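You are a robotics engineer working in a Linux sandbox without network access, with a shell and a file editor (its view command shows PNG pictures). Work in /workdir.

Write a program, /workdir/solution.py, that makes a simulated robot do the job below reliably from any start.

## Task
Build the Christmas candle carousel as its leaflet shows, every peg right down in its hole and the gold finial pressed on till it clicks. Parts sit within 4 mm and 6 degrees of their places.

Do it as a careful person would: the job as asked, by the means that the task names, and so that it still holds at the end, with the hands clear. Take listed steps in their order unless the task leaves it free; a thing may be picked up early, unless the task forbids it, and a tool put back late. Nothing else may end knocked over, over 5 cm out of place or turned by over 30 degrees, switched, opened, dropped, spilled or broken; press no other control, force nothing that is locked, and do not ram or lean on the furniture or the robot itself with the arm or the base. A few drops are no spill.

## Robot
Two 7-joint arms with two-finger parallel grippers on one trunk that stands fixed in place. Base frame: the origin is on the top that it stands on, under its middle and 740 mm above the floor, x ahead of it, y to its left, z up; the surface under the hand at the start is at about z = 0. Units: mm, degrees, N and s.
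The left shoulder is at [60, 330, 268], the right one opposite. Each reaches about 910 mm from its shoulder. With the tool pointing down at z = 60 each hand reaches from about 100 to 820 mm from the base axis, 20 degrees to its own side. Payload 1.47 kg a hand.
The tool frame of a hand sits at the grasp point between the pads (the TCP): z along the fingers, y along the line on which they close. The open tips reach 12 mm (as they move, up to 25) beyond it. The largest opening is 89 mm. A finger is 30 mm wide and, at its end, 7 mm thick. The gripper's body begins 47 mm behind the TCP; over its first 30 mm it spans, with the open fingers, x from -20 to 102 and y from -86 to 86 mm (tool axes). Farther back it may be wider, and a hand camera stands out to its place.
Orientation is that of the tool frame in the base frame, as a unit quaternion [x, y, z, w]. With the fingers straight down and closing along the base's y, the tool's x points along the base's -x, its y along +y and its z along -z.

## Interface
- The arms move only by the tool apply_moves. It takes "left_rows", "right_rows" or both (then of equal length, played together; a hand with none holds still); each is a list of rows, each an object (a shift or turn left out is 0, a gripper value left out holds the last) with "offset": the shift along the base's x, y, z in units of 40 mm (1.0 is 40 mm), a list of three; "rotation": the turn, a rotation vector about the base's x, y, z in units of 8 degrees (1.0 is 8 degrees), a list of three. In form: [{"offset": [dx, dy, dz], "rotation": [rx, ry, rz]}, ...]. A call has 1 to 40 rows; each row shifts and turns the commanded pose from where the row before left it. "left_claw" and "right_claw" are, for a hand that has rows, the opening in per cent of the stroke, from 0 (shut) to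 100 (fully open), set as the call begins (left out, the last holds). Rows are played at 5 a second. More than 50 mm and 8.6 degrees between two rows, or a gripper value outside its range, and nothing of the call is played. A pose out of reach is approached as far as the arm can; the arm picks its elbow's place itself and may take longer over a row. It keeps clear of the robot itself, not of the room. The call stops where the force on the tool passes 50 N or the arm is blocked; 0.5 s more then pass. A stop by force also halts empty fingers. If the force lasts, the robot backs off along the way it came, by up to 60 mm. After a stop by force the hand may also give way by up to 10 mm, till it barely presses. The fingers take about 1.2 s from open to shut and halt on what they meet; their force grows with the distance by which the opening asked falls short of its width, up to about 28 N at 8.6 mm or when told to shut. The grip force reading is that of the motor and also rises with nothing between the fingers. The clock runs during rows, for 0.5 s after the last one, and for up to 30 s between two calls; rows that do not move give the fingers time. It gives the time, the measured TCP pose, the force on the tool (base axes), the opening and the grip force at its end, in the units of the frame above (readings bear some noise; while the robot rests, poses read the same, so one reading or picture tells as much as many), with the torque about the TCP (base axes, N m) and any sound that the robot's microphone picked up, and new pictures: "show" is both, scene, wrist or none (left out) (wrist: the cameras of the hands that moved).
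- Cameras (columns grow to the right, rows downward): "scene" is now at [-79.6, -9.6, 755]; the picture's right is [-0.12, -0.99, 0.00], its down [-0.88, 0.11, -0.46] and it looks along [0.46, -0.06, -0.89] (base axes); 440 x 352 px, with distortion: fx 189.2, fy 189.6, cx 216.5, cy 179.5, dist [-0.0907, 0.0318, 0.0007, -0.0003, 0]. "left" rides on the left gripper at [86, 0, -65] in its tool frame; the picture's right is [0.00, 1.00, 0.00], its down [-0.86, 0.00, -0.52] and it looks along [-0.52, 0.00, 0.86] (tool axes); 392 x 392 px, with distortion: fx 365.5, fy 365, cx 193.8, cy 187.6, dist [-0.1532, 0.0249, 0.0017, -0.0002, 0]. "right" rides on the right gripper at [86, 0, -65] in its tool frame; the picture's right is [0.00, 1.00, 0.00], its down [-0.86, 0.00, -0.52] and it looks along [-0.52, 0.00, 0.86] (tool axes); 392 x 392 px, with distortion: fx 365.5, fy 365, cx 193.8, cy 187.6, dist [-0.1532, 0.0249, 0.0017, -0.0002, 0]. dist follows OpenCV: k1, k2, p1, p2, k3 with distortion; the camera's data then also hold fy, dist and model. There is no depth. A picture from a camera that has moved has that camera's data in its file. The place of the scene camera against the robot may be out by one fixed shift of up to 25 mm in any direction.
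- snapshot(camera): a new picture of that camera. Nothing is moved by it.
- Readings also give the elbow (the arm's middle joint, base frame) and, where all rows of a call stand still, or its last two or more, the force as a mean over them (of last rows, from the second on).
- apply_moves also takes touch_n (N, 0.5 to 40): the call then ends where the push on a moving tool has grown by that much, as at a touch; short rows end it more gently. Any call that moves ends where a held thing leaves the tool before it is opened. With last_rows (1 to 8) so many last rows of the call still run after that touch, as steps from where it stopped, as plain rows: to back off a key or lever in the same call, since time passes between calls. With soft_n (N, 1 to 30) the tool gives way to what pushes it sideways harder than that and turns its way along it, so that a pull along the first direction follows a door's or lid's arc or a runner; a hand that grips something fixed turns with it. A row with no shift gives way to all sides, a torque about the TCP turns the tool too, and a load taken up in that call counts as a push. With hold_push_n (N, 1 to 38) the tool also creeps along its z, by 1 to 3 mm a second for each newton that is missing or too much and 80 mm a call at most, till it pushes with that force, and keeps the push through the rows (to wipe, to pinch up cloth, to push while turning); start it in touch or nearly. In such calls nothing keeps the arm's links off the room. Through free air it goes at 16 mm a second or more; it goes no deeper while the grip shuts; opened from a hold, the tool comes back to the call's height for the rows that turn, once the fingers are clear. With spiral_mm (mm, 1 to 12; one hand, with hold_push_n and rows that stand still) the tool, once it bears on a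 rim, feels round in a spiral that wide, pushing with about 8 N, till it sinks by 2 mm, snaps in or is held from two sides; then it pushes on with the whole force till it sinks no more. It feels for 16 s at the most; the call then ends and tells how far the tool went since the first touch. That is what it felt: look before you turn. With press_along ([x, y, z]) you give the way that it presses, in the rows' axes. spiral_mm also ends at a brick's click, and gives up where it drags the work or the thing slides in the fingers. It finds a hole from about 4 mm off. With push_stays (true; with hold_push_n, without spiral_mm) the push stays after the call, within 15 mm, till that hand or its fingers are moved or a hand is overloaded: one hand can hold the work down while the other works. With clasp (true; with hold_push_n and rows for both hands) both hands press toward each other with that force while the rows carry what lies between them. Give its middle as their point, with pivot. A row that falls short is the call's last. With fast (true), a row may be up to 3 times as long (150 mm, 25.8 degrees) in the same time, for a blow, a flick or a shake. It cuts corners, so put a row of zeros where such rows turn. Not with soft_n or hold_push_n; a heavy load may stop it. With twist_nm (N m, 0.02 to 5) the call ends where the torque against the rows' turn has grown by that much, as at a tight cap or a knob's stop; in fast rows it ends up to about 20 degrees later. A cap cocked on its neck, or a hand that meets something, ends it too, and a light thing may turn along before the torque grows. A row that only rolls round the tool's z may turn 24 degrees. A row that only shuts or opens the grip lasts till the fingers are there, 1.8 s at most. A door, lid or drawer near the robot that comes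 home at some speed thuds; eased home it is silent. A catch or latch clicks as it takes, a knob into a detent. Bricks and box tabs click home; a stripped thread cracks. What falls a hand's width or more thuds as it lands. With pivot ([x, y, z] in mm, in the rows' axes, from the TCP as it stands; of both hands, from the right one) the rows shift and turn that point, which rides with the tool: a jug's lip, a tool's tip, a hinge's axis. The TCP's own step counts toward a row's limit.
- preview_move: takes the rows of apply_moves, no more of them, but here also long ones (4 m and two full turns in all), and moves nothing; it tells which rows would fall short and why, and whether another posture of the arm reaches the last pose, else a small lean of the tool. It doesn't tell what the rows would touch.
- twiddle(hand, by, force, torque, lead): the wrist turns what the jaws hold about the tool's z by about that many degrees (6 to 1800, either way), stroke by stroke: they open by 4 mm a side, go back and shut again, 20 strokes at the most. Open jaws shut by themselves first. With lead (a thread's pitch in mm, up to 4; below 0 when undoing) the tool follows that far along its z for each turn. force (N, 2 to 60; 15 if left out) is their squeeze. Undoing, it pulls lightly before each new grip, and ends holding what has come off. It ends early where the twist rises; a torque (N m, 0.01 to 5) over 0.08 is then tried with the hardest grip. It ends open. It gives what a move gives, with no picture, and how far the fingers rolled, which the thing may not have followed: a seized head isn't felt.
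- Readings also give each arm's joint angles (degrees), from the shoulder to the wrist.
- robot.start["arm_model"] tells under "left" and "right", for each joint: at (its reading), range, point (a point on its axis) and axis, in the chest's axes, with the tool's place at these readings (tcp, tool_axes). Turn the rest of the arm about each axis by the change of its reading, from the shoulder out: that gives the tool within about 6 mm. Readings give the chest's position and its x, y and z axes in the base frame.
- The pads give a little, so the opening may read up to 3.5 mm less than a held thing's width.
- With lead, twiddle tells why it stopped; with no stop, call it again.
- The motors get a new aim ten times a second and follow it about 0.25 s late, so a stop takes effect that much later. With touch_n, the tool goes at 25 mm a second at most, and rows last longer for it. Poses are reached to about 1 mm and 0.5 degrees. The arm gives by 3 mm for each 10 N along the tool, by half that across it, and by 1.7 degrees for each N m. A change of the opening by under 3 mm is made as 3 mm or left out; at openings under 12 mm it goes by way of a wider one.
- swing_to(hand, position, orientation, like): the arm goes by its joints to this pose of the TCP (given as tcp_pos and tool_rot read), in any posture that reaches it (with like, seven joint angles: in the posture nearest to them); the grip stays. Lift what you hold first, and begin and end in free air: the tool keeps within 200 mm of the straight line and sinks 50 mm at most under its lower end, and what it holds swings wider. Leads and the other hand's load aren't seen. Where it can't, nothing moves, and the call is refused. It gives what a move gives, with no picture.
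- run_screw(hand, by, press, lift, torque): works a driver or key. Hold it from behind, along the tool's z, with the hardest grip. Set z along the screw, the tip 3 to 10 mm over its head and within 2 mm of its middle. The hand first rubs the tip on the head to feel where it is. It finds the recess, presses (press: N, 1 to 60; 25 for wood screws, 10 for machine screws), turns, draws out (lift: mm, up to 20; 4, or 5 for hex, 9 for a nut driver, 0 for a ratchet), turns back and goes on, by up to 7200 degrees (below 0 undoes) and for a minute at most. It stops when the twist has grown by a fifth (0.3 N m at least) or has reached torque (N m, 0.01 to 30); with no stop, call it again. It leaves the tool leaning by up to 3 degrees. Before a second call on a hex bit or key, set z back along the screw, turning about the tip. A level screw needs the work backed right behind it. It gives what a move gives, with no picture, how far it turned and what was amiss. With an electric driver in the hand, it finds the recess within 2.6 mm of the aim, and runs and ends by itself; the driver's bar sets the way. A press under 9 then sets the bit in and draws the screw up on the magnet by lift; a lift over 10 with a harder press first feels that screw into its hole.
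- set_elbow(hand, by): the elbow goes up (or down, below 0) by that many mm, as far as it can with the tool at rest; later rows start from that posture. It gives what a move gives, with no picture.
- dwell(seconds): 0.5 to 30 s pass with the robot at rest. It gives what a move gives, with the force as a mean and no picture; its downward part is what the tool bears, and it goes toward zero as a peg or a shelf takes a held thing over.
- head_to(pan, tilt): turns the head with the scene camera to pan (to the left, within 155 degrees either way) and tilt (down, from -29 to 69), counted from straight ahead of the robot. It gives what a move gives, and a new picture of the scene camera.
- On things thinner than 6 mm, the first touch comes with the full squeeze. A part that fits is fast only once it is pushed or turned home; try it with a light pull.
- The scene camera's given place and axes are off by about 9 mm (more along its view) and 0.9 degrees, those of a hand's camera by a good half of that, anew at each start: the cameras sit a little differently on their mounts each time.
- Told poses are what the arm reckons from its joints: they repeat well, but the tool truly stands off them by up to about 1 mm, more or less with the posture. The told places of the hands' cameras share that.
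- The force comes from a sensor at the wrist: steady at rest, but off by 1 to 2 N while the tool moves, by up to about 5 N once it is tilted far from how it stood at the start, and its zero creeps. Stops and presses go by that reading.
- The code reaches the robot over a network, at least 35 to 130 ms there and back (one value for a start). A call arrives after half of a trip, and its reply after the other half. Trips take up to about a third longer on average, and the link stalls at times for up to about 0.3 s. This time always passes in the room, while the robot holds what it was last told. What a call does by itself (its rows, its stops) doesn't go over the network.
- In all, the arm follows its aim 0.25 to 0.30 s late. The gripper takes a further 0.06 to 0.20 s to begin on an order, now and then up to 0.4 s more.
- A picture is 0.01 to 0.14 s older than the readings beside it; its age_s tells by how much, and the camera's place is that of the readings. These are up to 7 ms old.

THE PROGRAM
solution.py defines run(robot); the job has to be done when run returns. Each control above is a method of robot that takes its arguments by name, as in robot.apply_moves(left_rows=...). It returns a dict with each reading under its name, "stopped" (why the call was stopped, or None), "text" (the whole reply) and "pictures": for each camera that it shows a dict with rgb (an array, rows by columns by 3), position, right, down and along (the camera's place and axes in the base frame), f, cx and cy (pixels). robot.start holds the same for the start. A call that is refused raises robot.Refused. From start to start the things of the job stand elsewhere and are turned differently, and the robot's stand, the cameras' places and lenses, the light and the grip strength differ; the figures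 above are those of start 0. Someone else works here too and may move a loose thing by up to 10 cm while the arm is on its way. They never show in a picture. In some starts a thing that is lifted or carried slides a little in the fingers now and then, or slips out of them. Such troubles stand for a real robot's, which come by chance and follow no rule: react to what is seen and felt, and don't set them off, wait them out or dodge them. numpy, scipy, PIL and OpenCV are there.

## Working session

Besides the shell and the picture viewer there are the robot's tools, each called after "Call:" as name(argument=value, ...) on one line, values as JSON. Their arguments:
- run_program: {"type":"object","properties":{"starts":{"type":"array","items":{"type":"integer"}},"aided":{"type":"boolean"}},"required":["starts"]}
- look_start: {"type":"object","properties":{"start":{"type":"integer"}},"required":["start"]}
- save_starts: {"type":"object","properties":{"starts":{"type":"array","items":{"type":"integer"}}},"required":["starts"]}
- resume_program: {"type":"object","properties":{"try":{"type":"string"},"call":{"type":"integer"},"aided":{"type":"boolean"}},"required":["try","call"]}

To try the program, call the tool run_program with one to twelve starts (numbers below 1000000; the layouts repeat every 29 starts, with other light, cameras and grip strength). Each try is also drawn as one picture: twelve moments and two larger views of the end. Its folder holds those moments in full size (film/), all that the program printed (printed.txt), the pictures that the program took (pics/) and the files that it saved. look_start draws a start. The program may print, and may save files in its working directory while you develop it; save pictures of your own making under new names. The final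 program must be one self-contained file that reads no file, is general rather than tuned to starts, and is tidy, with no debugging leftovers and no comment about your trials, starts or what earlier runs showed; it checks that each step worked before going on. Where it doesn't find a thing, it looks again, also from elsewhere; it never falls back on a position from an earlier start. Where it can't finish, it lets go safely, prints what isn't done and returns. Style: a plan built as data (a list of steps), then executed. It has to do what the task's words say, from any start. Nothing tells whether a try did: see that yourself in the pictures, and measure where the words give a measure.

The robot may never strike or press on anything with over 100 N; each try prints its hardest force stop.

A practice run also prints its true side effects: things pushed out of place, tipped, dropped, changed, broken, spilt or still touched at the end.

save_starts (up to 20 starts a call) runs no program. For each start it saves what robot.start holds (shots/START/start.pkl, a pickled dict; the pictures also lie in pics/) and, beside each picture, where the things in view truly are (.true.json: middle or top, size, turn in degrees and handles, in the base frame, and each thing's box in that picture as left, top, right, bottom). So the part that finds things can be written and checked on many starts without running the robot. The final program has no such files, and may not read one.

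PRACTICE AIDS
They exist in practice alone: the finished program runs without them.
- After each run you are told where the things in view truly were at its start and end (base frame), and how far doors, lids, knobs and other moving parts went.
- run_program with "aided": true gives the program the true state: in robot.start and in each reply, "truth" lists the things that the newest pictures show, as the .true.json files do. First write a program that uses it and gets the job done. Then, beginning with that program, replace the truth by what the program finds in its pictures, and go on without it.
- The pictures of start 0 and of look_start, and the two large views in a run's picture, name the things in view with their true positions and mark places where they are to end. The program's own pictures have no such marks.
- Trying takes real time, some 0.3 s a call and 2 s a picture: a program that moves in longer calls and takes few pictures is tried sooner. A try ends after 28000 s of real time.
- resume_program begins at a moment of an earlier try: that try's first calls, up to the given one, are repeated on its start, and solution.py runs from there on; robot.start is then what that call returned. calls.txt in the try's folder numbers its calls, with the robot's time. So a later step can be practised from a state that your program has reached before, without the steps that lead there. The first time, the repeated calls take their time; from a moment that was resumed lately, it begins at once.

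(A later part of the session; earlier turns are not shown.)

```bash
cd /workdir && ls -la . src dev runs && cat src/10_math.py
```

```text
.:
total 56
drwxr-xr-x  9 agent agent  4096 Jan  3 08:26 .
drwxr-xr-x 22 root  root   4096 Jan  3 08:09 ..
drwxr-xr-x  2 agent agent  4096 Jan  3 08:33 dev
drwxr-xr-x  2 agent agent  4096 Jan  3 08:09 pics
drwxr-xr-x 12 agent agent  4096 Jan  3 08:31 runs
drwxr-xr-x 22 agent agent  4096 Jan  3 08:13 shots
-rw-r--r--  1 agent agent 13375 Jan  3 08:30 solution.py
drwxr-xr-x  2 agent agent  4096 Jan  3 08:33 src
drwxr-xr-x  3 agent agent  4096 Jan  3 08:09 start0
drwxr-xr-x  2 agent agent  4096 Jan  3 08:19 tmp

dev:
total 88
drwxr-xr-x 2 agent agent 4096 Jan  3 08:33 .
drwxr-xr-x 9 agent agent 4096 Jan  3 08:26 ..
-rw-r--r-- 1 agent agent 1457 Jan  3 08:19 c1.py
-rw-r--r-- 1 agent agent  936 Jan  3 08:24 c2.py
-rw-r--r-- 1 agent agent 3028 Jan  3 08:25 c3.py
-rw-r--r-- 1 agent agent  435 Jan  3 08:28 c4.py
-rw-r--r-- 1 agent agent 1372 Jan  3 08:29 c5.py
-rw-r--r-- 1 agent agent  259 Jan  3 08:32 c6.py
-rw-r--r-- 1 agent agent  244 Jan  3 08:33 common.py
-rw-r--r-- 1 agent agent  450 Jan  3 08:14 e1.py
-rw-r--r-- 1 agent agent 1471 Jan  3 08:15 e2.py
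-rw-r--r-- 1 agent agent 2462 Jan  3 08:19 e3.py
-rw-r--r-- 1 agent agent 2546 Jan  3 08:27 e4.py
-rw-r--r-- 1 agent agent 2222 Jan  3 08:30 e5.py
-rw-r--r-- 1 agent agent 7110 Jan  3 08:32 fit0.py
-rw-r--r-- 1 agent agent  992 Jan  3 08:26 k1.py
-rw-r--r-- 1 agent agent 1509 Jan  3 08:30 k2.py
-rw-r--r-- 1 agent agent 2188 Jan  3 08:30 k3.py
-rw-r--r-- 1 agent agent 3148 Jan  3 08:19 lib0.py
-rw-r--r-- 1 agent agent  657 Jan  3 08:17 mont.py
-rw-r--r-- 1 agent agent 1017 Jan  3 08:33 s1.py

runs:
total 48
drwxr-xr-x 12 agent agent 4096 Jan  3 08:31 .
drwxr-xr-x  9 agent agent 4096 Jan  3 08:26 ..
drwxr-xr-x  3 agent agent 4096 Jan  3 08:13 002_start0
drwxr-xr-x  4 agent agent 4096 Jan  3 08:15 003_start0
drwxr-xr-x  4 agent agent 4096 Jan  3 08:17 004_start0
drwxr-xr-x  4 agent agent 4096 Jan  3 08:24 005_start0
drwxr-xr-x  4 agent agent 4096 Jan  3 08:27 006_start0
drwxr-xr-x  4 agent agent 4096 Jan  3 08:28 007_start0
drwxr-xr-x  4 agent agent 4096 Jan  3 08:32 008_start0
drwxr-xr-x  4 agent agent 4096 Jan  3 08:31 008_start15
drwxr-xr-x  4 agent agent 4096 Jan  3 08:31 008_start6
drwxr-xr-x  4 agent agent 4096 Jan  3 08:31 008_start9

src:
total 32
drwxr-xr-x 2 agent agent  4096 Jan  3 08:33 .
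drwxr-xr-x 9 agent agent  4096 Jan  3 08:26 ..
-rw-r--r-- 1 agent agent  2725 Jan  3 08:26 10_math.py
-rw-r--r-- 1 agent agent 10568 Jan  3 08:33 20_shapes.py
-rw-r--r-- 1 agent agent  5280 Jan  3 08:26 50_chain.py
"""Builds the candle carousel in the order of its leaflet.

Poses are 4x4 matrices in the base frame; lengths are in mm and angles in degrees.
"""
from dataclasses import dataclass, field
from functools import lru_cache
from itertools import product

import cv2
import numpy as np
from scipy.optimize import least_squares
from scipy.spatial import ConvexHull
from scipy.spatial.transform import Rotation

HANDS = ("left", "right")
OTHER = {"left": "right", "right": "left"}
SIDE = {"left": 1.0, "right": -1.0}
UP = np.array([0.0, 0.0, 1.0])
inv = np.linalg.inv
norm = np.linalg.norm


# ---------------------------------------------------------------- poses

def pose(position=(0, 0, 0), axes=None):
    result = np.eye(4)
    result[:3, 3] = position
    if axes is not None:
        result[:3, :3] = axes
    return result


def shift(x=0.0, y=0.0, z=0.0):
    return pose((x, y, z))


def turn(axis, degrees):
    i, j = {"x": (1, 2), "y": (2, 0), "z": (0, 1)}[axis]
    c, s = np.cos(np.radians(degrees)), np.sin(np.radians(degrees))
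    result = np.eye(4)
    result[[i, i, j, j], [i, j, i, j]] = c, -s, s, c
    return result


def motion(six):
    """The pose of a shift and a rotation vector."""
    return pose(six[:3], Rotation.from_rotvec(six[3:6], degrees=True).as_matrix())


def rotvec(axes):
    return Rotation.from_matrix(axes[:3, :3]).as_rotvec(degrees=True)


def moved(frame, points):
    return np.asarray(points, float) @ frame[:3, :3].T + frame[:3, 3]


def apart(a, b):
    """Distance and angle between two poses."""
    cosine = ((a[:3, :3] * b[:3, :3]).sum() - 1) / 2
    return norm(a[:3, 3] - b[:3, 3]), np.degrees(np.arccos(np.clip(cosine, -1, 1)))


def angle_between(a, b):
    return np.degrees(np.arccos(np.clip(unit(a) @ unit(b), -1, 1)))


def unit(vectors):
    return vectors / (norm(vectors, axis=-1, keepdims=True) + 1e-12)


def wrap(degrees, period=360):
    return (degrees + period / 2) % period - period / 2


def bearing(vector):
    return np.degrees(np.arctan2(vector[1], vector[0]))


def polar(radius, degrees):
    return radius * np.array([np.cos(np.radians(degrees)), np.sin(np.radians(degrees))])


def line(start, end, step=45.0, step_angle=8.0):
    """Poses in even steps from start (left out) to end."""
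    distance, angle = apart(start, end)
    count = int(max(1, np.ceil(distance / step), np.ceil(angle / step_angle)))
    whole = np.r_[end[:3, 3] - start[:3, 3], rotvec(end @ inv(start))]
    return [nudged(start, whole * k / count) for k in range(1, count + 1)]


def nudged(frame, six):
    """The frame shifted, and turned about its own origin, in the axes that it is given in."""
    return pose(frame[:3, 3] + six[:3], motion(six)[:3, :3] @ frame[:3, :3])
```

```bash
cd /workdir && cat src/20_shapes.py src/50_chain.py
```

```text
# ---------------------------------------------------------------- shapes

def circle(radius, centre=(0, 0), corners=24):
    angles = np.arange(corners) * 2 * np.pi / corners
    return centre + radius * np.c_[np.cos(angles), np.sin(angles)]


def oblong(x0, x1, y0, y1):
    return np.array([(x0, y0), (x1, y0), (x1, y1), (x0, y1)], float)


def rounded(centres, radius):
    points = np.vstack([circle(radius, centre) for centre in centres])
    return points[ConvexHull(points).vertices]


def prism(flat, *levels):
    return np.vstack([np.c_[flat, np.full(len(flat), float(z))] for z in levels])


def box(x0, x1, y0, y1, z0, z1):
    return prism(oblong(x0, x1, y0, y1), z0, z1)


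def lathe(*profile, corners=24):
    """A convex body of revolution from (height, radius) pairs."""
    return np.vstack([prism(circle(radius, corners=corners), z) for z, radius in profile])


class Solid:
    """A convex piece of a thing."""

    def __init__(self, colour, points):
        hull = ConvexHull(points)
        self.colour = colour
        self.points = points[hull.vertices]
        self.triangles = points[hull.simplices]
        self.planes = np.unique(hull.equations.round(4), axis=0)
        self.bounds = np.array([points.min(0), points.max(0)])
        self.centre = self.bounds.mean(0)
        self.radius = norm(points - self.centre, axis=1).max()

    def surface(self, step):
        """Points all over the surface, about a step apart."""
        found = [self.points]
        for a, b, c in self.triangles:
            u, v = (np.linspace(0, 1, int(2 * norm(end - a) / step) + 2) for end in (b, c))
            u, v = (grid.reshape(-1, 1) for grid in np.meshgrid(u, v))
            found.append(a + u * (b - a) + np.minimum(v, 1 - u) * (c - a))
        found = np.vstack(found)
        found = found[np.argsort(-norm((found - self.centre) / np.ptp(self.bounds, axis=0), axis=1))]
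        return found[np.unique(np.round(found / step), axis=0, return_index=True)[1]]

    def depth_of(self, points):
        """How far the points lie outside; below zero inside."""
        return (points @ self.planes[:, :3].T + self.planes[:, 3]).max(1)

    def crossed(self, eye, points):
        """Which of the sight lines from the eye to the points pass through the piece."""
        start = self.planes[:, :3] @ eye + self.planes[:, 3] + 0.25
        rate = (points - eye) @ self.planes[:, :3].T + 1e-9
        at = -start / rate
        return np.where(rate < 0, at, 0).max(1) < np.where(rate > 0, at, 1).min(1)


@dataclass(eq=False)
class Mark:
    """A flat closed line on a face of this colour: the rim of a hole, or else of the face."""
    colour: str
    flat: np.ndarray
    level: float
    hole: bool = True
    facing: int = 1


class Shape:
    """A kind of thing, upright with its foot at the origin. It repeats every period degrees (0: round)."""

    def __init__(self, name, period, solids, marks=(), step=4.0):
        self.name, self.period, self.solids, self.marks = name, period, solids, marks
        self.colour = solids[0].colour
        self.points = np.vstack([solid.points for solid in solids])
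        self.cloud = np.vstack([solid.surface(step) for solid in solids])
        self.centre = (self.points.min(0) + self.points.max(0)) / 2
        self.radius = norm(self.points - self.centre, axis=1).max()

    def standing(self, attitude):
        """The attitude, raised till the shape just touches the plane z = 0."""
        return shift(z=-moved(attitude, self.points)[:, 2].min()) @ attitude

    def resting(self, attitude, weight=None):
        """The pose on the plane z = 0 on the face that lies under the weight in this attitude."""
        planes = ConvexHull(self.points).equations
        weight = self.centre if weight is None else np.array(weight)
        down = planes[np.argmax(planes[:, :3] @ attitude[2, :3] / (planes[:, :3] @ weight + planes[:, 3])), :3]
        settle = Rotation.align_vectors([-UP], [attitude[:3, :3] @ down])[0]
        return self.standing(pose(axes=settle.as_matrix()) @ attitude)


@dataclass(eq=False)
class Thing:
    shape: Shape
    pose: np.ndarray
    home: object = None
    views: list = field(default_factory=list)

    @property
    def centre(self):
        return moved(self.pose, self.shape.centre)

    @property
    def cloud(self):
        return moved(self.pose, self.shape.cloud)


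PILLAR_HOLES = [polar(78, 90 + 120 * k) for k in range(3)]
CANDLE_CUPS = [polar(86, 30 + 120 * k) for k in range(3)]
FIGURE_HOLES = [polar(37, 30 + 120 * k) for k in range(3)]
VANE_HOLES = [turn("z", 60 * k) @ shift(21, 0, 24) for k in range(6)]
RACK_HOLES = [(-23, 54 * k - 135) for k in range(6)]

BASE = Shape(
    "base", 120,
    [Solid("walnut", prism(rounded([polar(99.5, 30 + 60 * k) for k in range(6)], 12.3), 0, 26)),
     Solid("gold", lathe((26, 16), (30, 16))), Solid("gold", lathe((30, 4.5), (38.5, 4.5), (41, 2.5)))],
    [Mark("walnut", circle(5.7, hole), 26) for hole in PILLAR_HOLES]
    + [Mark("gold", circle(7.8, cup), 26.6) for cup in CANDLE_CUPS]
    + [Mark("gold", circle(16.5, cup, 36), 26.5, hole=False) for cup in CANDLE_CUPS], step=6)
TURNTABLE = Shape(
    "turntable", 120,
    [Solid("wood", lathe((0, 55), (12, 55), corners=48)), Solid("wood", lathe((12, 13), (34, 13)))],
    [Mark("wood", circle(4.4, hole), 12) for hole in FIGURE_HOLES] + [Mark("wood", circle(8.1), 34)]
    + [Mark("wood", circle(4.4, hole), 0, facing=-1) for hole in FIGURE_HOLES])
TREE = Shape(
    "fir tree", 0,
    [Solid("green", lathe((15.5, 14), (26, 14), (33.5, 9))), Solid("green", lathe((33.5, 11), (46, 6.3))),
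     Solid("green", lathe((46, 8), (64, 0.6))), Solid("green", lathe((10, 7.5), (15.5, 7.5))),
     Solid("wood", lathe((0, 2.7), (2, 4), (10, 4)))])
TOADSTOOL = Shape(
    "toadstool", 0,
    [Solid("red", lathe((31, 15), (37, 15), (42, 13), (46, 9.8), (48.8, 5.3), (50, 1))),
     Solid("white", lathe((10, 8), (20, 8), (31, 6))), Solid("wood", lathe((0, 2.7), (2, 4), (10, 4)))])
PILLAR = Shape(
    "pillar", 0,
    [Solid("red", lathe((30, 7.2), (111, 7.2))),
     Solid("red", lathe((12, 8.5), (26.5, 8.5), (30, 6.5))), Solid("red", lathe((30, 6.5), (33, 8.3), (38, 7.2))),
     Solid("red", lathe((111, 6.5), (114.5, 8.5), (129, 8.5))), Solid("red", lathe((103, 7.2), (108, 8.3), (111, 6.5))),
     Solid("red", lathe((0, 2.3), (4.5, 4.5), (12, 4.5))), Solid("red", lathe((129, 4.5), (138, 4.5), (143, 1.8)))])
CANDLE = Shape("candle", 0, [Solid("white", lathe((0, 5), (3, 7), (73, 7), (80, 1.2)))])
CROWN = Shape(
    "crown", 120,
    [Solid("walnut", prism(rounded(PILLAR_HOLES, 15), 0, 10)), Solid("walnut", lathe((10, 14), (26, 14)))],
    [Mark("walnut", circle(5.8, hole), 10) for hole in PILLAR_HOLES] + [Mark("walnut", circle(8.5), 26)]
    + [Mark("walnut", circle(6.5, hole), 0, facing=-1) for hole in PILLAR_HOLES], step=5)
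SPINDLE = Shape(
    "spindle", 0,
    [Solid("wood", lathe((0, 3), (4, 6), (145, 6))), Solid("wood", lathe((145, 4), (175.5, 4), (178, 2.3)))])
HUB = Shape(
    "hub", 60, [Solid("red", lathe((0, 29), (24, 29), corners=36))],
    [Mark("red", moved(hole, prism(oblong(-4.6, 4.6, -4.6, 4.6), 0))[:, :2], 24) for hole in VANE_HOLES]
    + [Mark("red", circle(4.8), 24), Mark("red", circle(5.5), 0, facing=-1)])
FINIAL = Shape(
    "finial", 0,
    [Solid("gold", lathe((16, 4.5), (19, 7.7), (22.5, 9.6), (25.5, 10), (29, 9.3), (32.5, 6.8), (36.5, 3))),
     Solid("gold", lathe((0, 8), (12.5, 8), (16, 4.5))), Solid("gold", lathe((36.5, 3), (46, 0.6)))], step=3)
BLADE = np.vstack([[(32, 7), (32, -7)], rounded([(92, -15.3), (92, 15.3)], 8)])
VANE = Shape(
    "vane", 360,
    [Solid("wood", moved(shift(z=8.5) @ turn("x", 28), prism(BLADE, -1.5, 1.5))),
     Solid("wood", box(-6, 32, -6, 6, 0, 13)), Solid("wood", box(-4, 4, -4, 4, -17, 0))], step=3)
STAND = Shape(
    "stand", 360, [Solid("pine", prism(rounded(oblong(-141, 141, -41, 41), 4), 0, 20))],
    [Mark("pine", circle(4.6, (x, -26)), 20) for x in (-125, -75, -25)], step=6)
RACK = Shape(
    "vane rack", 360, [Solid("pine", prism(rounded(oblong(-32, 32, -151, 151), 4), 0, 26))],
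    [Mark("pine", oblong(-4.6, 4.6, -4.6, 4.6) + hole, 26) for hole in RACK_HOLES], step=6)
LEAFLET = Shape(
    "leaflet", 360,
    [Solid("white", np.array([(x, y, z) for x, z in ((0, 0), (100, 290), (195, 0)) for y in (-215.0, 215.0)]))], step=12)

STAND_HOLES = {PILLAR: [shift(x, 26, 7.5) for x in (-105, -35, 35)], SPINDLE: [shift(105, 26, 6)],
               CANDLE: [shift(x, -26, 6) for x in (25, 75, 125)]}


# ---------------------------------------------------------------- the gripper, in its tool frame

STROKE = 89.0
DOWN = turn("y", 180)
CAMERA = shift(86.5, 0, -64.5) @ turn("y", -31.1) @ turn("z", 90)


def fingertip(opening):
    """How far the tips reach beyond the TCP; the fingers ride on swinging links."""
    return np.sqrt(55 ** 2 - (opening / 2 - 10) ** 2) - 30


def finger_boxes(opening):
    """Pad and backing of both fingers, each as its lowest and highest corner."""
    half, tip = opening / 2, fingertip(opening)
    one = np.array([[(-16, half, tip - 40), (16, half + 6.5, tip)],
                    [(-10, half + 6.5, tip - 54), (10, half + 14, tip - 8)]])
    return np.vstack([one, np.sort(one * (1, -1, 1), axis=1)])


def gripper_boxes(narrow, wide):
    """The room that the gripper takes while its opening goes from narrow to wide."""
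    ends = np.array([finger_boxes(narrow), finger_boxes(wide)])
    half, tip = wide / 2, fingertip(narrow)
    links = np.array([[(-15, narrow / 2 + 3, -80), (15, half + 22, tip - 40)],
                      [(-12, half + 22, -80), (12, half + 34, tip - 50)],
                      [(-8, half + 34, -90), (8, 56 + 0.36 * wide, tip - 58)]])
    body = np.array([[(-29, -53, -85), (29, 53, -47)], [(-38, -52, -155), (38, 52, -85)],
                     [(77, -16, -99), (110, 16, -64)], [(38, -8, -126), (84, 8, -86)]])
    return np.vstack([np.stack([ends[:, :, 0].min(0), ends[:, :, 1].max(0)], axis=1),
                      links, np.sort(links * (1, -1, 1), axis=1), body])


@lru_cache(maxsize=None)
def fingers(opening):
    return Shape("fingers", 360, [Solid("black", box(*corners.T.ravel())) for corners in finger_boxes(opening)], step=20)


def box_distance(boxes, points):
    """Distance of each point from each box, as boxes by points; below zero inside."""
    beyond = np.abs(points - boxes.mean(1)[:, None]) - (boxes[:, 1] - boxes[:, 0])[:, None] / 2
    outside = np.maximum(beyond, 0)
    return np.sqrt(np.einsum("bpi,bpi->bp", outside, outside)) + np.minimum(beyond.max(2), 0)


# ---------------------------------------------------------------- arm kinematics

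class Chain:
    """The seven joints of an arm: a ball shoulder, an elbow and a wrist with an offset last axis."""

    def __init__(self, model, chest):
        self.home = np.array(model["at"], float)
        self.low, self.high = np.array(model["range"], float).T
        self.axes = unit(np.array(model["axis"], float))
        self.points = np.array(model["point"], float) + chest
        axes = Rotation.from_matrix(np.array(model["tool_axes"]).T).as_matrix()
        self.tool = pose(np.array(model["tcp"]) + chest, axes)
        self.cross = np.cross(np.eye(3), self.axes[:, None])
        self.cross_twice = self.cross @ self.cross

    def _joint(self, index, radians):
        sine, cosine = np.sin(radians)[..., None, None], np.cos(radians)[..., None, None]
        change = sine * self.cross[index] + (1 - cosine) * self.cross_twice[index]
        result = np.tile(np.eye(4), np.shape(radians) + (1, 1))
        result[..., :3, :3] += change
        result[..., :3, 3] = -(change @ self.points[index][..., None])[..., 0]
        return result

    def links(self, joints):
        """How each link has moved from the home posture."""
        result = self._joint(slice(None), np.radians(joints - self.home))
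        for k in range(1, 7):
            result[..., k, :, :] = result[..., k - 1, :, :] @ result[..., k, :, :]
        return result

    def tool_at(self, joints):
        return self.links(joints)[..., 6, :, :] @ self.tool

    def slack(self, joints):
        """Degrees left to the nearest joint limit."""
        return np.minimum(joints - self.low, self.high - joints).min(-1)

    def follow(self, joints, poses):
        """The postures in which the arm passes these poses with the least joint motion, or None."""
        path = []
        for target in poses:
            before = joints
            for _ in range(8):
                links = self.links(joints)
                tool = links[6] @ self.tool
                change = target[:3, :3] @ tool[:3, :3].T
                twist = (change - change.T)[[2, 0, 1], [1, 2, 0]] / 2
                error = np.r_[(target[:3, 3] - tool[:3, 3]) / 300, twist]
                if norm(error) < 0.004:
                    break
                axes = np.einsum("kij,kj->ki", links[:, :3, :3], self.axes)
                points = np.einsum("kij,kj->ki", links[:, :3, :3], self.points) + links[:, :3, 3]
                jacobian = np.c_[np.cross(axes, tool[:3, 3] - points) / 300, axes].T
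                gram = jacobian @ jacobian.T + 1e-4 * np.eye(6)
                joints = joints + np.degrees(jacobian.T @ np.linalg.solve(gram, error))
            else:
                return None
            if np.abs(joints - before).max() > 40:
                return None
            path.append(joints)

    def postures(self, target):
        """Postures that reach the pose, spread over the elbow's freedom."""
        shoulder, elbow, wrist = self.points[[0, 3, 4]]
        last = np.radians(np.arange(self.low[6], self.high[6], 2.0) - self.home[6])
        rest = target @ inv(self.tool) @ self._joint(6, -last)
        reach = norm(rest[:, :3, :3] @ wrist + rest[:, :3, 3] - shoulder, axis=1)
        fore, upper = wrist - elbow, shoulder - elbow
        cosine = (fore @ fore + upper @ upper - reach ** 2) / (2 * norm(fore) * norm(upper))
        folded = self._angle(3, fore, upper)
        with np.errstate(invalid="ignore"):
            bend = folded - np.sign(folded) * np.arccos(cosine)
            undone = self._joint(3, -bend)
            seen = np.einsum("nji,nj->ni", rest[:, :3, :3], shoulder - rest[:, :3, 3]) - wrist
            found = []
            for fifth, sixth in self._two_angles(4, seen, undone[:, :3, :3] @ shoulder + undone[:, :3, 3] - wrist):
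                ball = (rest @ self._joint(5, -sixth) @ self._joint(4, -fifth) @ undone)[:, :3, :3]
                for first, second in self._two_angles(0, self.axes[2], ball @ self.axes[2]):
                    roll = (self._joint(1, -second) @ self._joint(0, -first))[:, :3, :3] @ ball
                    third = self._angle(2, self.axes[1], roll @ self.axes[1])
                    found.append(np.c_[first, second, third, bend, fifth, sixth, last])
        found = wrap(np.degrees(np.vstack(found)) + self.home)
        found = found[np.isfinite(found).all(1)]
        return found[self.slack(found) > 0]

    def _angle(self, index, start, end):
        """The turn about a joint's axis that takes start towards end."""
        axis = self.axes[index]
        return np.arctan2(np.cross(start, end) @ axis, (start * end).sum(-1) - (start @ axis) * (end @ axis))

    def _two_angles(self, index, start, end):
        """Both pairs of turns about two joints at right angles that take start to end."""
        outer, inner = self.axes[index], self.axes[index + 1]
        start, end = np.broadcast_arrays(unit(start), unit(end))
        a, b = (end @ outer)[:, None], (start @ inner)[:, None]
        for sign in (1, -1):
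            middle = a * outer + b * inner + sign * np.sqrt(1 - a * a - b * b) * np.cross(outer, inner)
            yield self._angle(index, middle, end), self._angle(index + 1, start, middle)
```

```bash
cd /workdir && cat dev/common.py dev/lib0.py dev/fit0.py dev/mont.py
```

```text
import pickle,time,glob,sys,json,os
sys.path.insert(0,'/workdir/dev')
from mont import mont
for _f in sorted(glob.glob('/workdir/src/*.py')): exec(compile(open(_f).read(),_f,'exec'))
np.set_printoptions(precision=2,suppress=True,linewidth=170)
import numpy as np, cv2, pickle, time, json
from scipy.spatial.transform import Rotation as Rot
DOWN=np.array([[-1.,0,0],[0,1,0],[0,0,-1]])
def rz(a): return Rot.from_euler('z',a,degrees=True).as_matrix()
def ry(a): return Rot.from_euler('y',a,degrees=True).as_matrix()
def rx(a): return Rot.from_euler('x',a,degrees=True).as_matrix()
class Cam:
    def __init__(s,p):
        s.rgb=p.get('rgb'); s.o=np.array(p['position'],float)
        s.R=np.array([p['right'],p['down'],p['along']],float)
        s.K=np.array([[p['f'],0,p['cx']],[0,p['fy'],p['cy']],[0,0,1.]]); s.d=np.array(p['dist'],float)
    def rays(s,uv):
        n=cv2.undistortPointsIter(np.array(uv,float).reshape(-1,1,2),s.K,s.d,None,None,(3,30,1e-8)).reshape(-1,2)
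        return np.c_[n,np.ones(len(n))]@s.R
    def ground(s,uv,z=0):
        r=s.rays(uv); return s.o+r*((z-s.o[2])/r[:,2])[:,None]
    def proj(s,P):
        c=(np.array(P,float).reshape(-1,3)-s.o)@s.R.T
        x,y=c[:,0]/c[:,2],c[:,1]/c[:,2]; r=x*x+y*y; k1,k2,p1,p2,k3=s.d
        f=1+k1*r+k2*r*r+k3*r**3
        return np.c_[(x*f+2*p1*x*y+p2*(r+2*x*x))*s.K[0,0]+s.K[0,2],(y*f+p1*(r+2*y*y)+2*p2*x*y)*s.K[1,1]+s.K[1,2]]
def tri(cams,uvs):
    A=np.zeros((3,3));b=np.zeros(3)
    for c,uv in zip(cams,uvs):
        r=c.rays([uv])[0]; r/=np.linalg.norm(r); M=np.eye(3)-np.outer(r,r); A+=M; b+=M@c.o
    return np.linalg.solve(A,b)
CAMP=np.array([86.,0,-65]); CAMA=np.array([-0.5155,0,0.857])
class Bot:
    def __init__(s,robot):
        s.r=robot; s.last=robot.start; s.n=0; s.pics={}
    def pose(s,h): return np.array(s.last[h+'_tcp_pos']),Rot.from_quat(s.last[h+'_tool_rot']).as_matrix()
    def rows(s,h,p,R,step=40,ang=8):
        p0,R0=s.pose(h); d=np.array(p)-p0; w=np.degrees(Rot.from_matrix(R@R0.T).as_rotvec())
        n=int(max(1,np.ceil(np.linalg.norm(d)/step),np.ceil(np.linalg.norm(w)/ang)))
        return [dict(offset=(d/n/40).tolist(),rotation=(w/n/8).tolist()) for _ in range(n)]
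    def go(s,h,p,R=None,claw=None,step=40,**k):
        if R is None: R=s.pose(h)[1]
        a={h+'_rows':s.rows(h,p,R,step)}
        if claw is not None: a[h+'_claw']=claw
        s.last=s.r.apply_moves(**a,**k)
        q,Q=s.pose(h); e=np.linalg.norm(q-p); ea=np.degrees(Rot.from_matrix(R@Q.T).magnitude())
        if s.last['stopped'] or e>2 or ea>1: print('go',h,np.round(p),'err',round(e,1),round(ea,1),s.last['stopped'])
        return s.last
    def snap(s,h,name):
        r=s.r.snapshot(camera=h); s.pics[name]=dict(r['pictures'][h],truth=r.get('truth'),hand=h,read={k:v for k,v in s.last.items() if k not in('pictures','truth','arm_model')}); return r
    def view(s,h,name,target,dist,yaw=0,pitch=0):
        """pitch: camera's angle from straight down"""
        R=rz(yaw)@ry(-(pitch-31))@DOWN
        p=np.array(target)-R@CAMA*dist-R@CAMP
        s.go(h,p,R); s.snap(h,name)
    def grip(s,h,c,n=1):
        s.last=s.r.apply_moves(**{h+'_rows':[{}]*n,h+'_claw':c}); return s.last[h+'_gripper_width']
    def swing(s,h,p,R,**k):
        s.last=s.r.swing_to(hand=h,position=list(map(float,p)),orientation=Rot.from_matrix(R).as_quat().tolist(),**k)
    def save(s): pickle.dump(s.pics,open('pics.pkl','wb'))
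import sys; sys.path.insert(0,'/workdir/dev')
from lib0 import *
from scipy.optimize import least_squares
np.set_printoptions(precision=2,suppress=True,linewidth=160)
def pose(p=(0,0,0),R=None):
    T=np.eye(4); T[:3,3]=p
    if R is not None: T[:3,:3]=R
    return T
def dT(v): return pose(v[:3],Rot.from_rotvec(np.radians(v[3:6])).as_matrix())
def ap(T,P): return P@T[:3,:3].T+T[:3,3]
inv=np.linalg.inv
class View:
    def __init__(s,p):
        c=Cam(p); s.f=c.K[0,0]; s.n=440; s.c=s.n/2
        K=np.array([[s.f,0,s.c],[0,s.f,s.c],[0,0,1]])
        m=cv2.initUndistortRectifyMap(c.K,c.d,None,K,(s.n,s.n),cv2.CV_32FC1)
        s.img=cv2.remap(c.rgb.astype(np.float32),*m,cv2.INTER_CUBIC,borderMode=cv2.BORDER_REPLICATE)
        s.valid=(m[0]>2)&(m[0]<389)&(m[1]>2)&(m[1]<389)
        s.T0=pose(c.o,Rot.from_matrix(c.R.T).as_matrix()); s.T=s.T0; s.p=p
        dark=(cv2.GaussianBlur(s.img,(0,0),1.5).max(2)<50)&(m[1]>265)
        s.free=s.valid&~(cv2.dilate(cv2.morphologyEx(dark.astype(np.uint8),cv2.MORPH_OPEN,np.ones((25,25))),np.ones((25,25)))>0)
    def pr(s,C): return C[:,:2]/C[:,2:]*s.f+s.c
    def proj(s,P): return s.pr(ap(inv(s.T),P))
    def ray(s,uv): uv=np.array(uv,float).reshape(-1,2); return np.c_[(uv-s.c)/s.f,np.ones(len(uv))]@s.T[:3,:3].T
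    def plane(s,T,ext,res):
        """picture projected on the xy plane of T"""
        xs=np.arange(ext[0],ext[1],1/res); ys=np.arange(ext[3],ext[2],-1/res)
        X,Y=np.meshgrid(xs,ys); uv=s.proj(ap(T,np.c_[X.ravel(),Y.ravel(),0*X.ravel()])).reshape(*X.shape,2).astype(np.float32)
        return cv2.remap(s.img,uv[...,0],uv[...,1],cv2.INTER_CUBIC).clip(0,255).astype(np.uint8)
def edges(v,uv,nr,L):
    t=np.arange(-L-1,L+1.01,.5); tg=nr[:,::-1]*[1,-1]
    pr=0
    for k in(-1,0,1):
        q=(uv[:,None]+nr[:,None]*t[None,:,None]+k*tg[:,None]).astype(np.float32)
        pr=pr+cv2.remap(v.img,q[...,0],q[...,1],cv2.INTER_LINEAR)/3
    g=np.linalg.norm(pr[:,2:]-pr[:,:-2],axis=2); t=t[1:-1]
    i=(g*np.exp(-.5*(t/L)**2))[:,1:-1].argmax(1)+1; r=np.arange(len(uv))
    for _ in range(2):
        i=np.clip(i+(g[r,i+1]>g[r,i])-(g[r,i-1]>g[r,i]),1,len(t)-2)
    a,b,c=g[r,i-1],g[r,i],g[r,i+1]
    off=t[i]+.5*np.clip(.5*(a-c)/np.minimum(a-2*b+c,-1e-6),-1,1)
    return off,b
def ring(c,r,z,n=24):
    a=np.arange(n)*2*np.pi/n
    return np.c_[c[0]+r*np.cos(a),c[1]+r*np.sin(a),z+0*a]
def pol(r,a): return np.array([r*np.cos(np.radians(a)),r*np.sin(np.radians(a))])
def outline(v,T,solids,marks,sp=3.):
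    """returns vertex index pairs, weights, normals, kind"""
    V=np.vstack(solids+marks); C=ap(inv(v.T)@T,V); U=v.pr(C); out=[]; o=0; hulls=[]
    for k,S in enumerate(solids+marks):
        if k<len(solids): idx=cv2.convexHull(U[o:o+len(S)].astype(np.float32),returnPoints=False)[:,0]+o
        else: idx=np.arange(len(S))+o
        o+=len(S); u=U[idx]
        if cv2.contourArea(u.astype(np.float32),True)<0: idx=idx[::-1]; u=U[idx]
        j=np.roll(idx,-1); d=U[j]-u; l=np.linalg.norm(d,axis=1)+1e-9; nr=d[:,::-1]*[1,-1]/l[:,None]
        if k<len(solids): hulls.append((nr,(nr*u).sum(1)))
        cs=np.r_[0,np.cumsum(l)]; s=np.arange(sp/2,cs[-1],sp); e=np.searchsorted(cs,s)-1; w=(s-cs[e])/l[e]
        w=w/C[j[e],2]/(w/C[j[e],2]+(1-w)/C[idx[e],2])
        out.append(np.c_[idx[e],j[e],w,nr[e],k+0*w])
    O=np.vstack(out); i,j,w=O[:,0].astype(int),O[:,1].astype(int),O[:,2:3]
    uv=v.pr(C[i]*(1-w)+C[j]*w); k=O[:,5].astype(int); ok=np.ones(len(O),bool)
    for m,(nr,d) in enumerate(hulls): ok&=((uv@nr.T-d).max(1)>.5)|(k==m)|(k>=len(solids))
    q=np.round(uv).astype(int).clip(0,v.n-1); ok&=v.free[q[:,1],q[:,0]]
    return i[ok],j[ok],w[ok],uv[ok],O[ok,3:5],k[ok]
def bundle(items,x0,Ls=(8,4,2.5,2,2),prior=None,verbose=True,minG=4):
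    """items(x) -> list of (view, Tcam, Tobj, solids, marks)"""
    x=np.array(x0,float)
    for L in Ls:
        M=[]
        for v,Tc,T,S,K in items(x):
            v.T=Tc; i,j,w,uv,nr,k=outline(v,T,S,K)
            if len(i)==0: M.append(None); continue
            off,g=edges(v,uv,nr,L); ok=g>minG
            M.append((i[ok],j[ok],w[ok],(uv+nr*off[:,None])[ok],nr[ok]))
        def res(y,split=False):
            r=[]
            for (v,Tc,T,S,K),m in zip(items(y),M):
                if m is None: continue
                i,j,w,q,nr=m; C=ap(inv(Tc)@T,np.vstack(S+K)); r.append(((v.pr(C[i]*(1-w)+C[j]*w)-q)*nr).sum(1))
            if split: return r
            return np.concatenate(r+[(y-x0)*(0.01 if prior is None else prior)])
        x=least_squares(res,x,loss='cauchy',f_scale=L/6,max_nfev=12).x
    for v,Tc,*_ in items(x): v.T=Tc
    if verbose: print('med res',np.array([np.median(np.abs(r)) for r in res(x,True)]))
    return x
def draw(v,T,S,K,sc=3,crop=True,size=480):
    i,j,w,uv,nr,k=outline(v,T,S,K)
    lo,hi=uv.min(0),uv.max(0); c=(lo+hi)/2; h=(hi-lo).max()/2+8; sc=size/2/h
    A=np.array([[-sc,0,size/2+sc*c[0]],[0,-sc,size/2+sc*c[1]]])
    im=cv2.warpAffine(v.img,A,(size,size),flags=cv2.INTER_CUBIC).clip(0,255).astype(np.uint8)
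    for p in uv@A[:,:2].T+A[:,2]: cv2.circle(im,(int(p[0]*16),int(p[1]*16)),14,(0,255,255),-1,cv2.LINE_AA,4)
    return im
from mont import mont
def load(run):
    P=pickle.load(open(f'/workdir/runs/{run}/pics.pkl','rb')); cal=pickle.load(open('/workdir/tmp/cal0.pkl','rb')); V={}
    for k,p in P.items():
        v=View(p); h=p.get('hand') or ('right' if k.startswith(('baseR','cr','rack')) else 'left')
        v.T=v.T0=v.T0@dT(cal.get(h[0].upper(),np.zeros(6))); V[k]=v
        if 'read' in p: v.tool={h:pose(p['read'][h+'_tcp_pos'],Rot.from_quat(p['read'][h+'_tool_rot']).as_matrix()) for h in('left','right')}
    return V
def grid(v,T,ext,res,step=10,gamma=.7):
    im=(255*(v.plane(T,ext,res)/255.)**gamma).astype(np.uint8); o=im.copy()
    for x in np.arange(np.ceil(ext[0]/step)*step,ext[1],step):
        u=int(round((x-ext[0])*res)); cv2.line(o,(u,0),(u,9999),(0,255,255),1)
    for y in np.arange(np.ceil(ext[2]/step)*step,ext[3],step):
        u=int(round((ext[3]-y)*res)); cv2.line(o,(0,u),(9999,u),(0,255,255),1)
    im=cv2.addWeighted(im,.75,o,.25,0)
    for x in np.arange(np.ceil(ext[0]/step)*step,ext[1],step): cv2.putText(im,str(int(x)),(int((x-ext[0])*res)+1,10),0,.35,(255,255,0),1)
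    for y in np.arange(np.ceil(ext[2]/step)*step,ext[3],step): cv2.putText(im,str(int(y)),(0,int((ext[3]-y)*res)-1),0,.35,(255,255,0),1)
    return im
def row(ims,out='/workdir/tmp/a.png'):
    H=max(i.shape[0] for i in ims); cv2.imwrite(out,np.hstack([np.pad(i,((0,H-i.shape[0]),(0,3),(0,0))) for i in ims])[:,:,::-1])
def rounded(pts,r,n=7):
    pts=np.array(pts,float); out=[]
    for i in range(len(pts)):
        a,b,c=pts[i-1],pts[i],pts[(i+1)%len(pts)]
        a0=np.arctan2(*(b-a)[::-1])-np.pi/2; a1=np.arctan2(*(c-b)[::-1])-np.pi/2; a1=a0+(a1-a0)%(2*np.pi)
        t=np.linspace(a0,a1,n); out.append(b+r*np.c_[np.cos(t),np.sin(t)])
    return np.vstack(out)
def prism(xy,z0,z1): xy=np.array(xy,float); return np.vstack([np.c_[xy,np.full(len(xy),z)] for z in(z0,z1)])
def box(x0,x1,y0,y1,z0,z1): return prism([(x0,y0),(x1,y0),(x1,y1),(x0,y1)],z0,z1)
def lathe(*zr,n=32): return np.vstack([ring((0,0),r,z,n) for z,r in zr])
import sys,pickle,cv2,numpy as np
def mont(ims,out,cols=4,sc=1.25,labels=None):
    o=[]
    for i,im in enumerate(ims):
        im=cv2.resize(np.ascontiguousarray(im[:,:,::-1]),None,fx=sc,fy=sc,interpolation=cv2.INTER_CUBIC)
        if labels: cv2.putText(im,str(labels[i]),(4,18),0,.6,(0,255,255),1)
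        o.append(im)
    while len(o)%cols: o.append(np.zeros_like(o[0]))
    cv2.imwrite(out,np.vstack([np.hstack(o[i:i+cols]) for i in range(0,len(o),cols)]))
if __name__=='__main__':
    P=pickle.load(open(sys.argv[1]+'/pics.pkl','rb')); ks=sys.argv[4:]
    mont([P[k]['rgb'][::-1,::-1] for k in ks],'tmp/a.png',int(sys.argv[2]),float(sys.argv[3]),ks)
```

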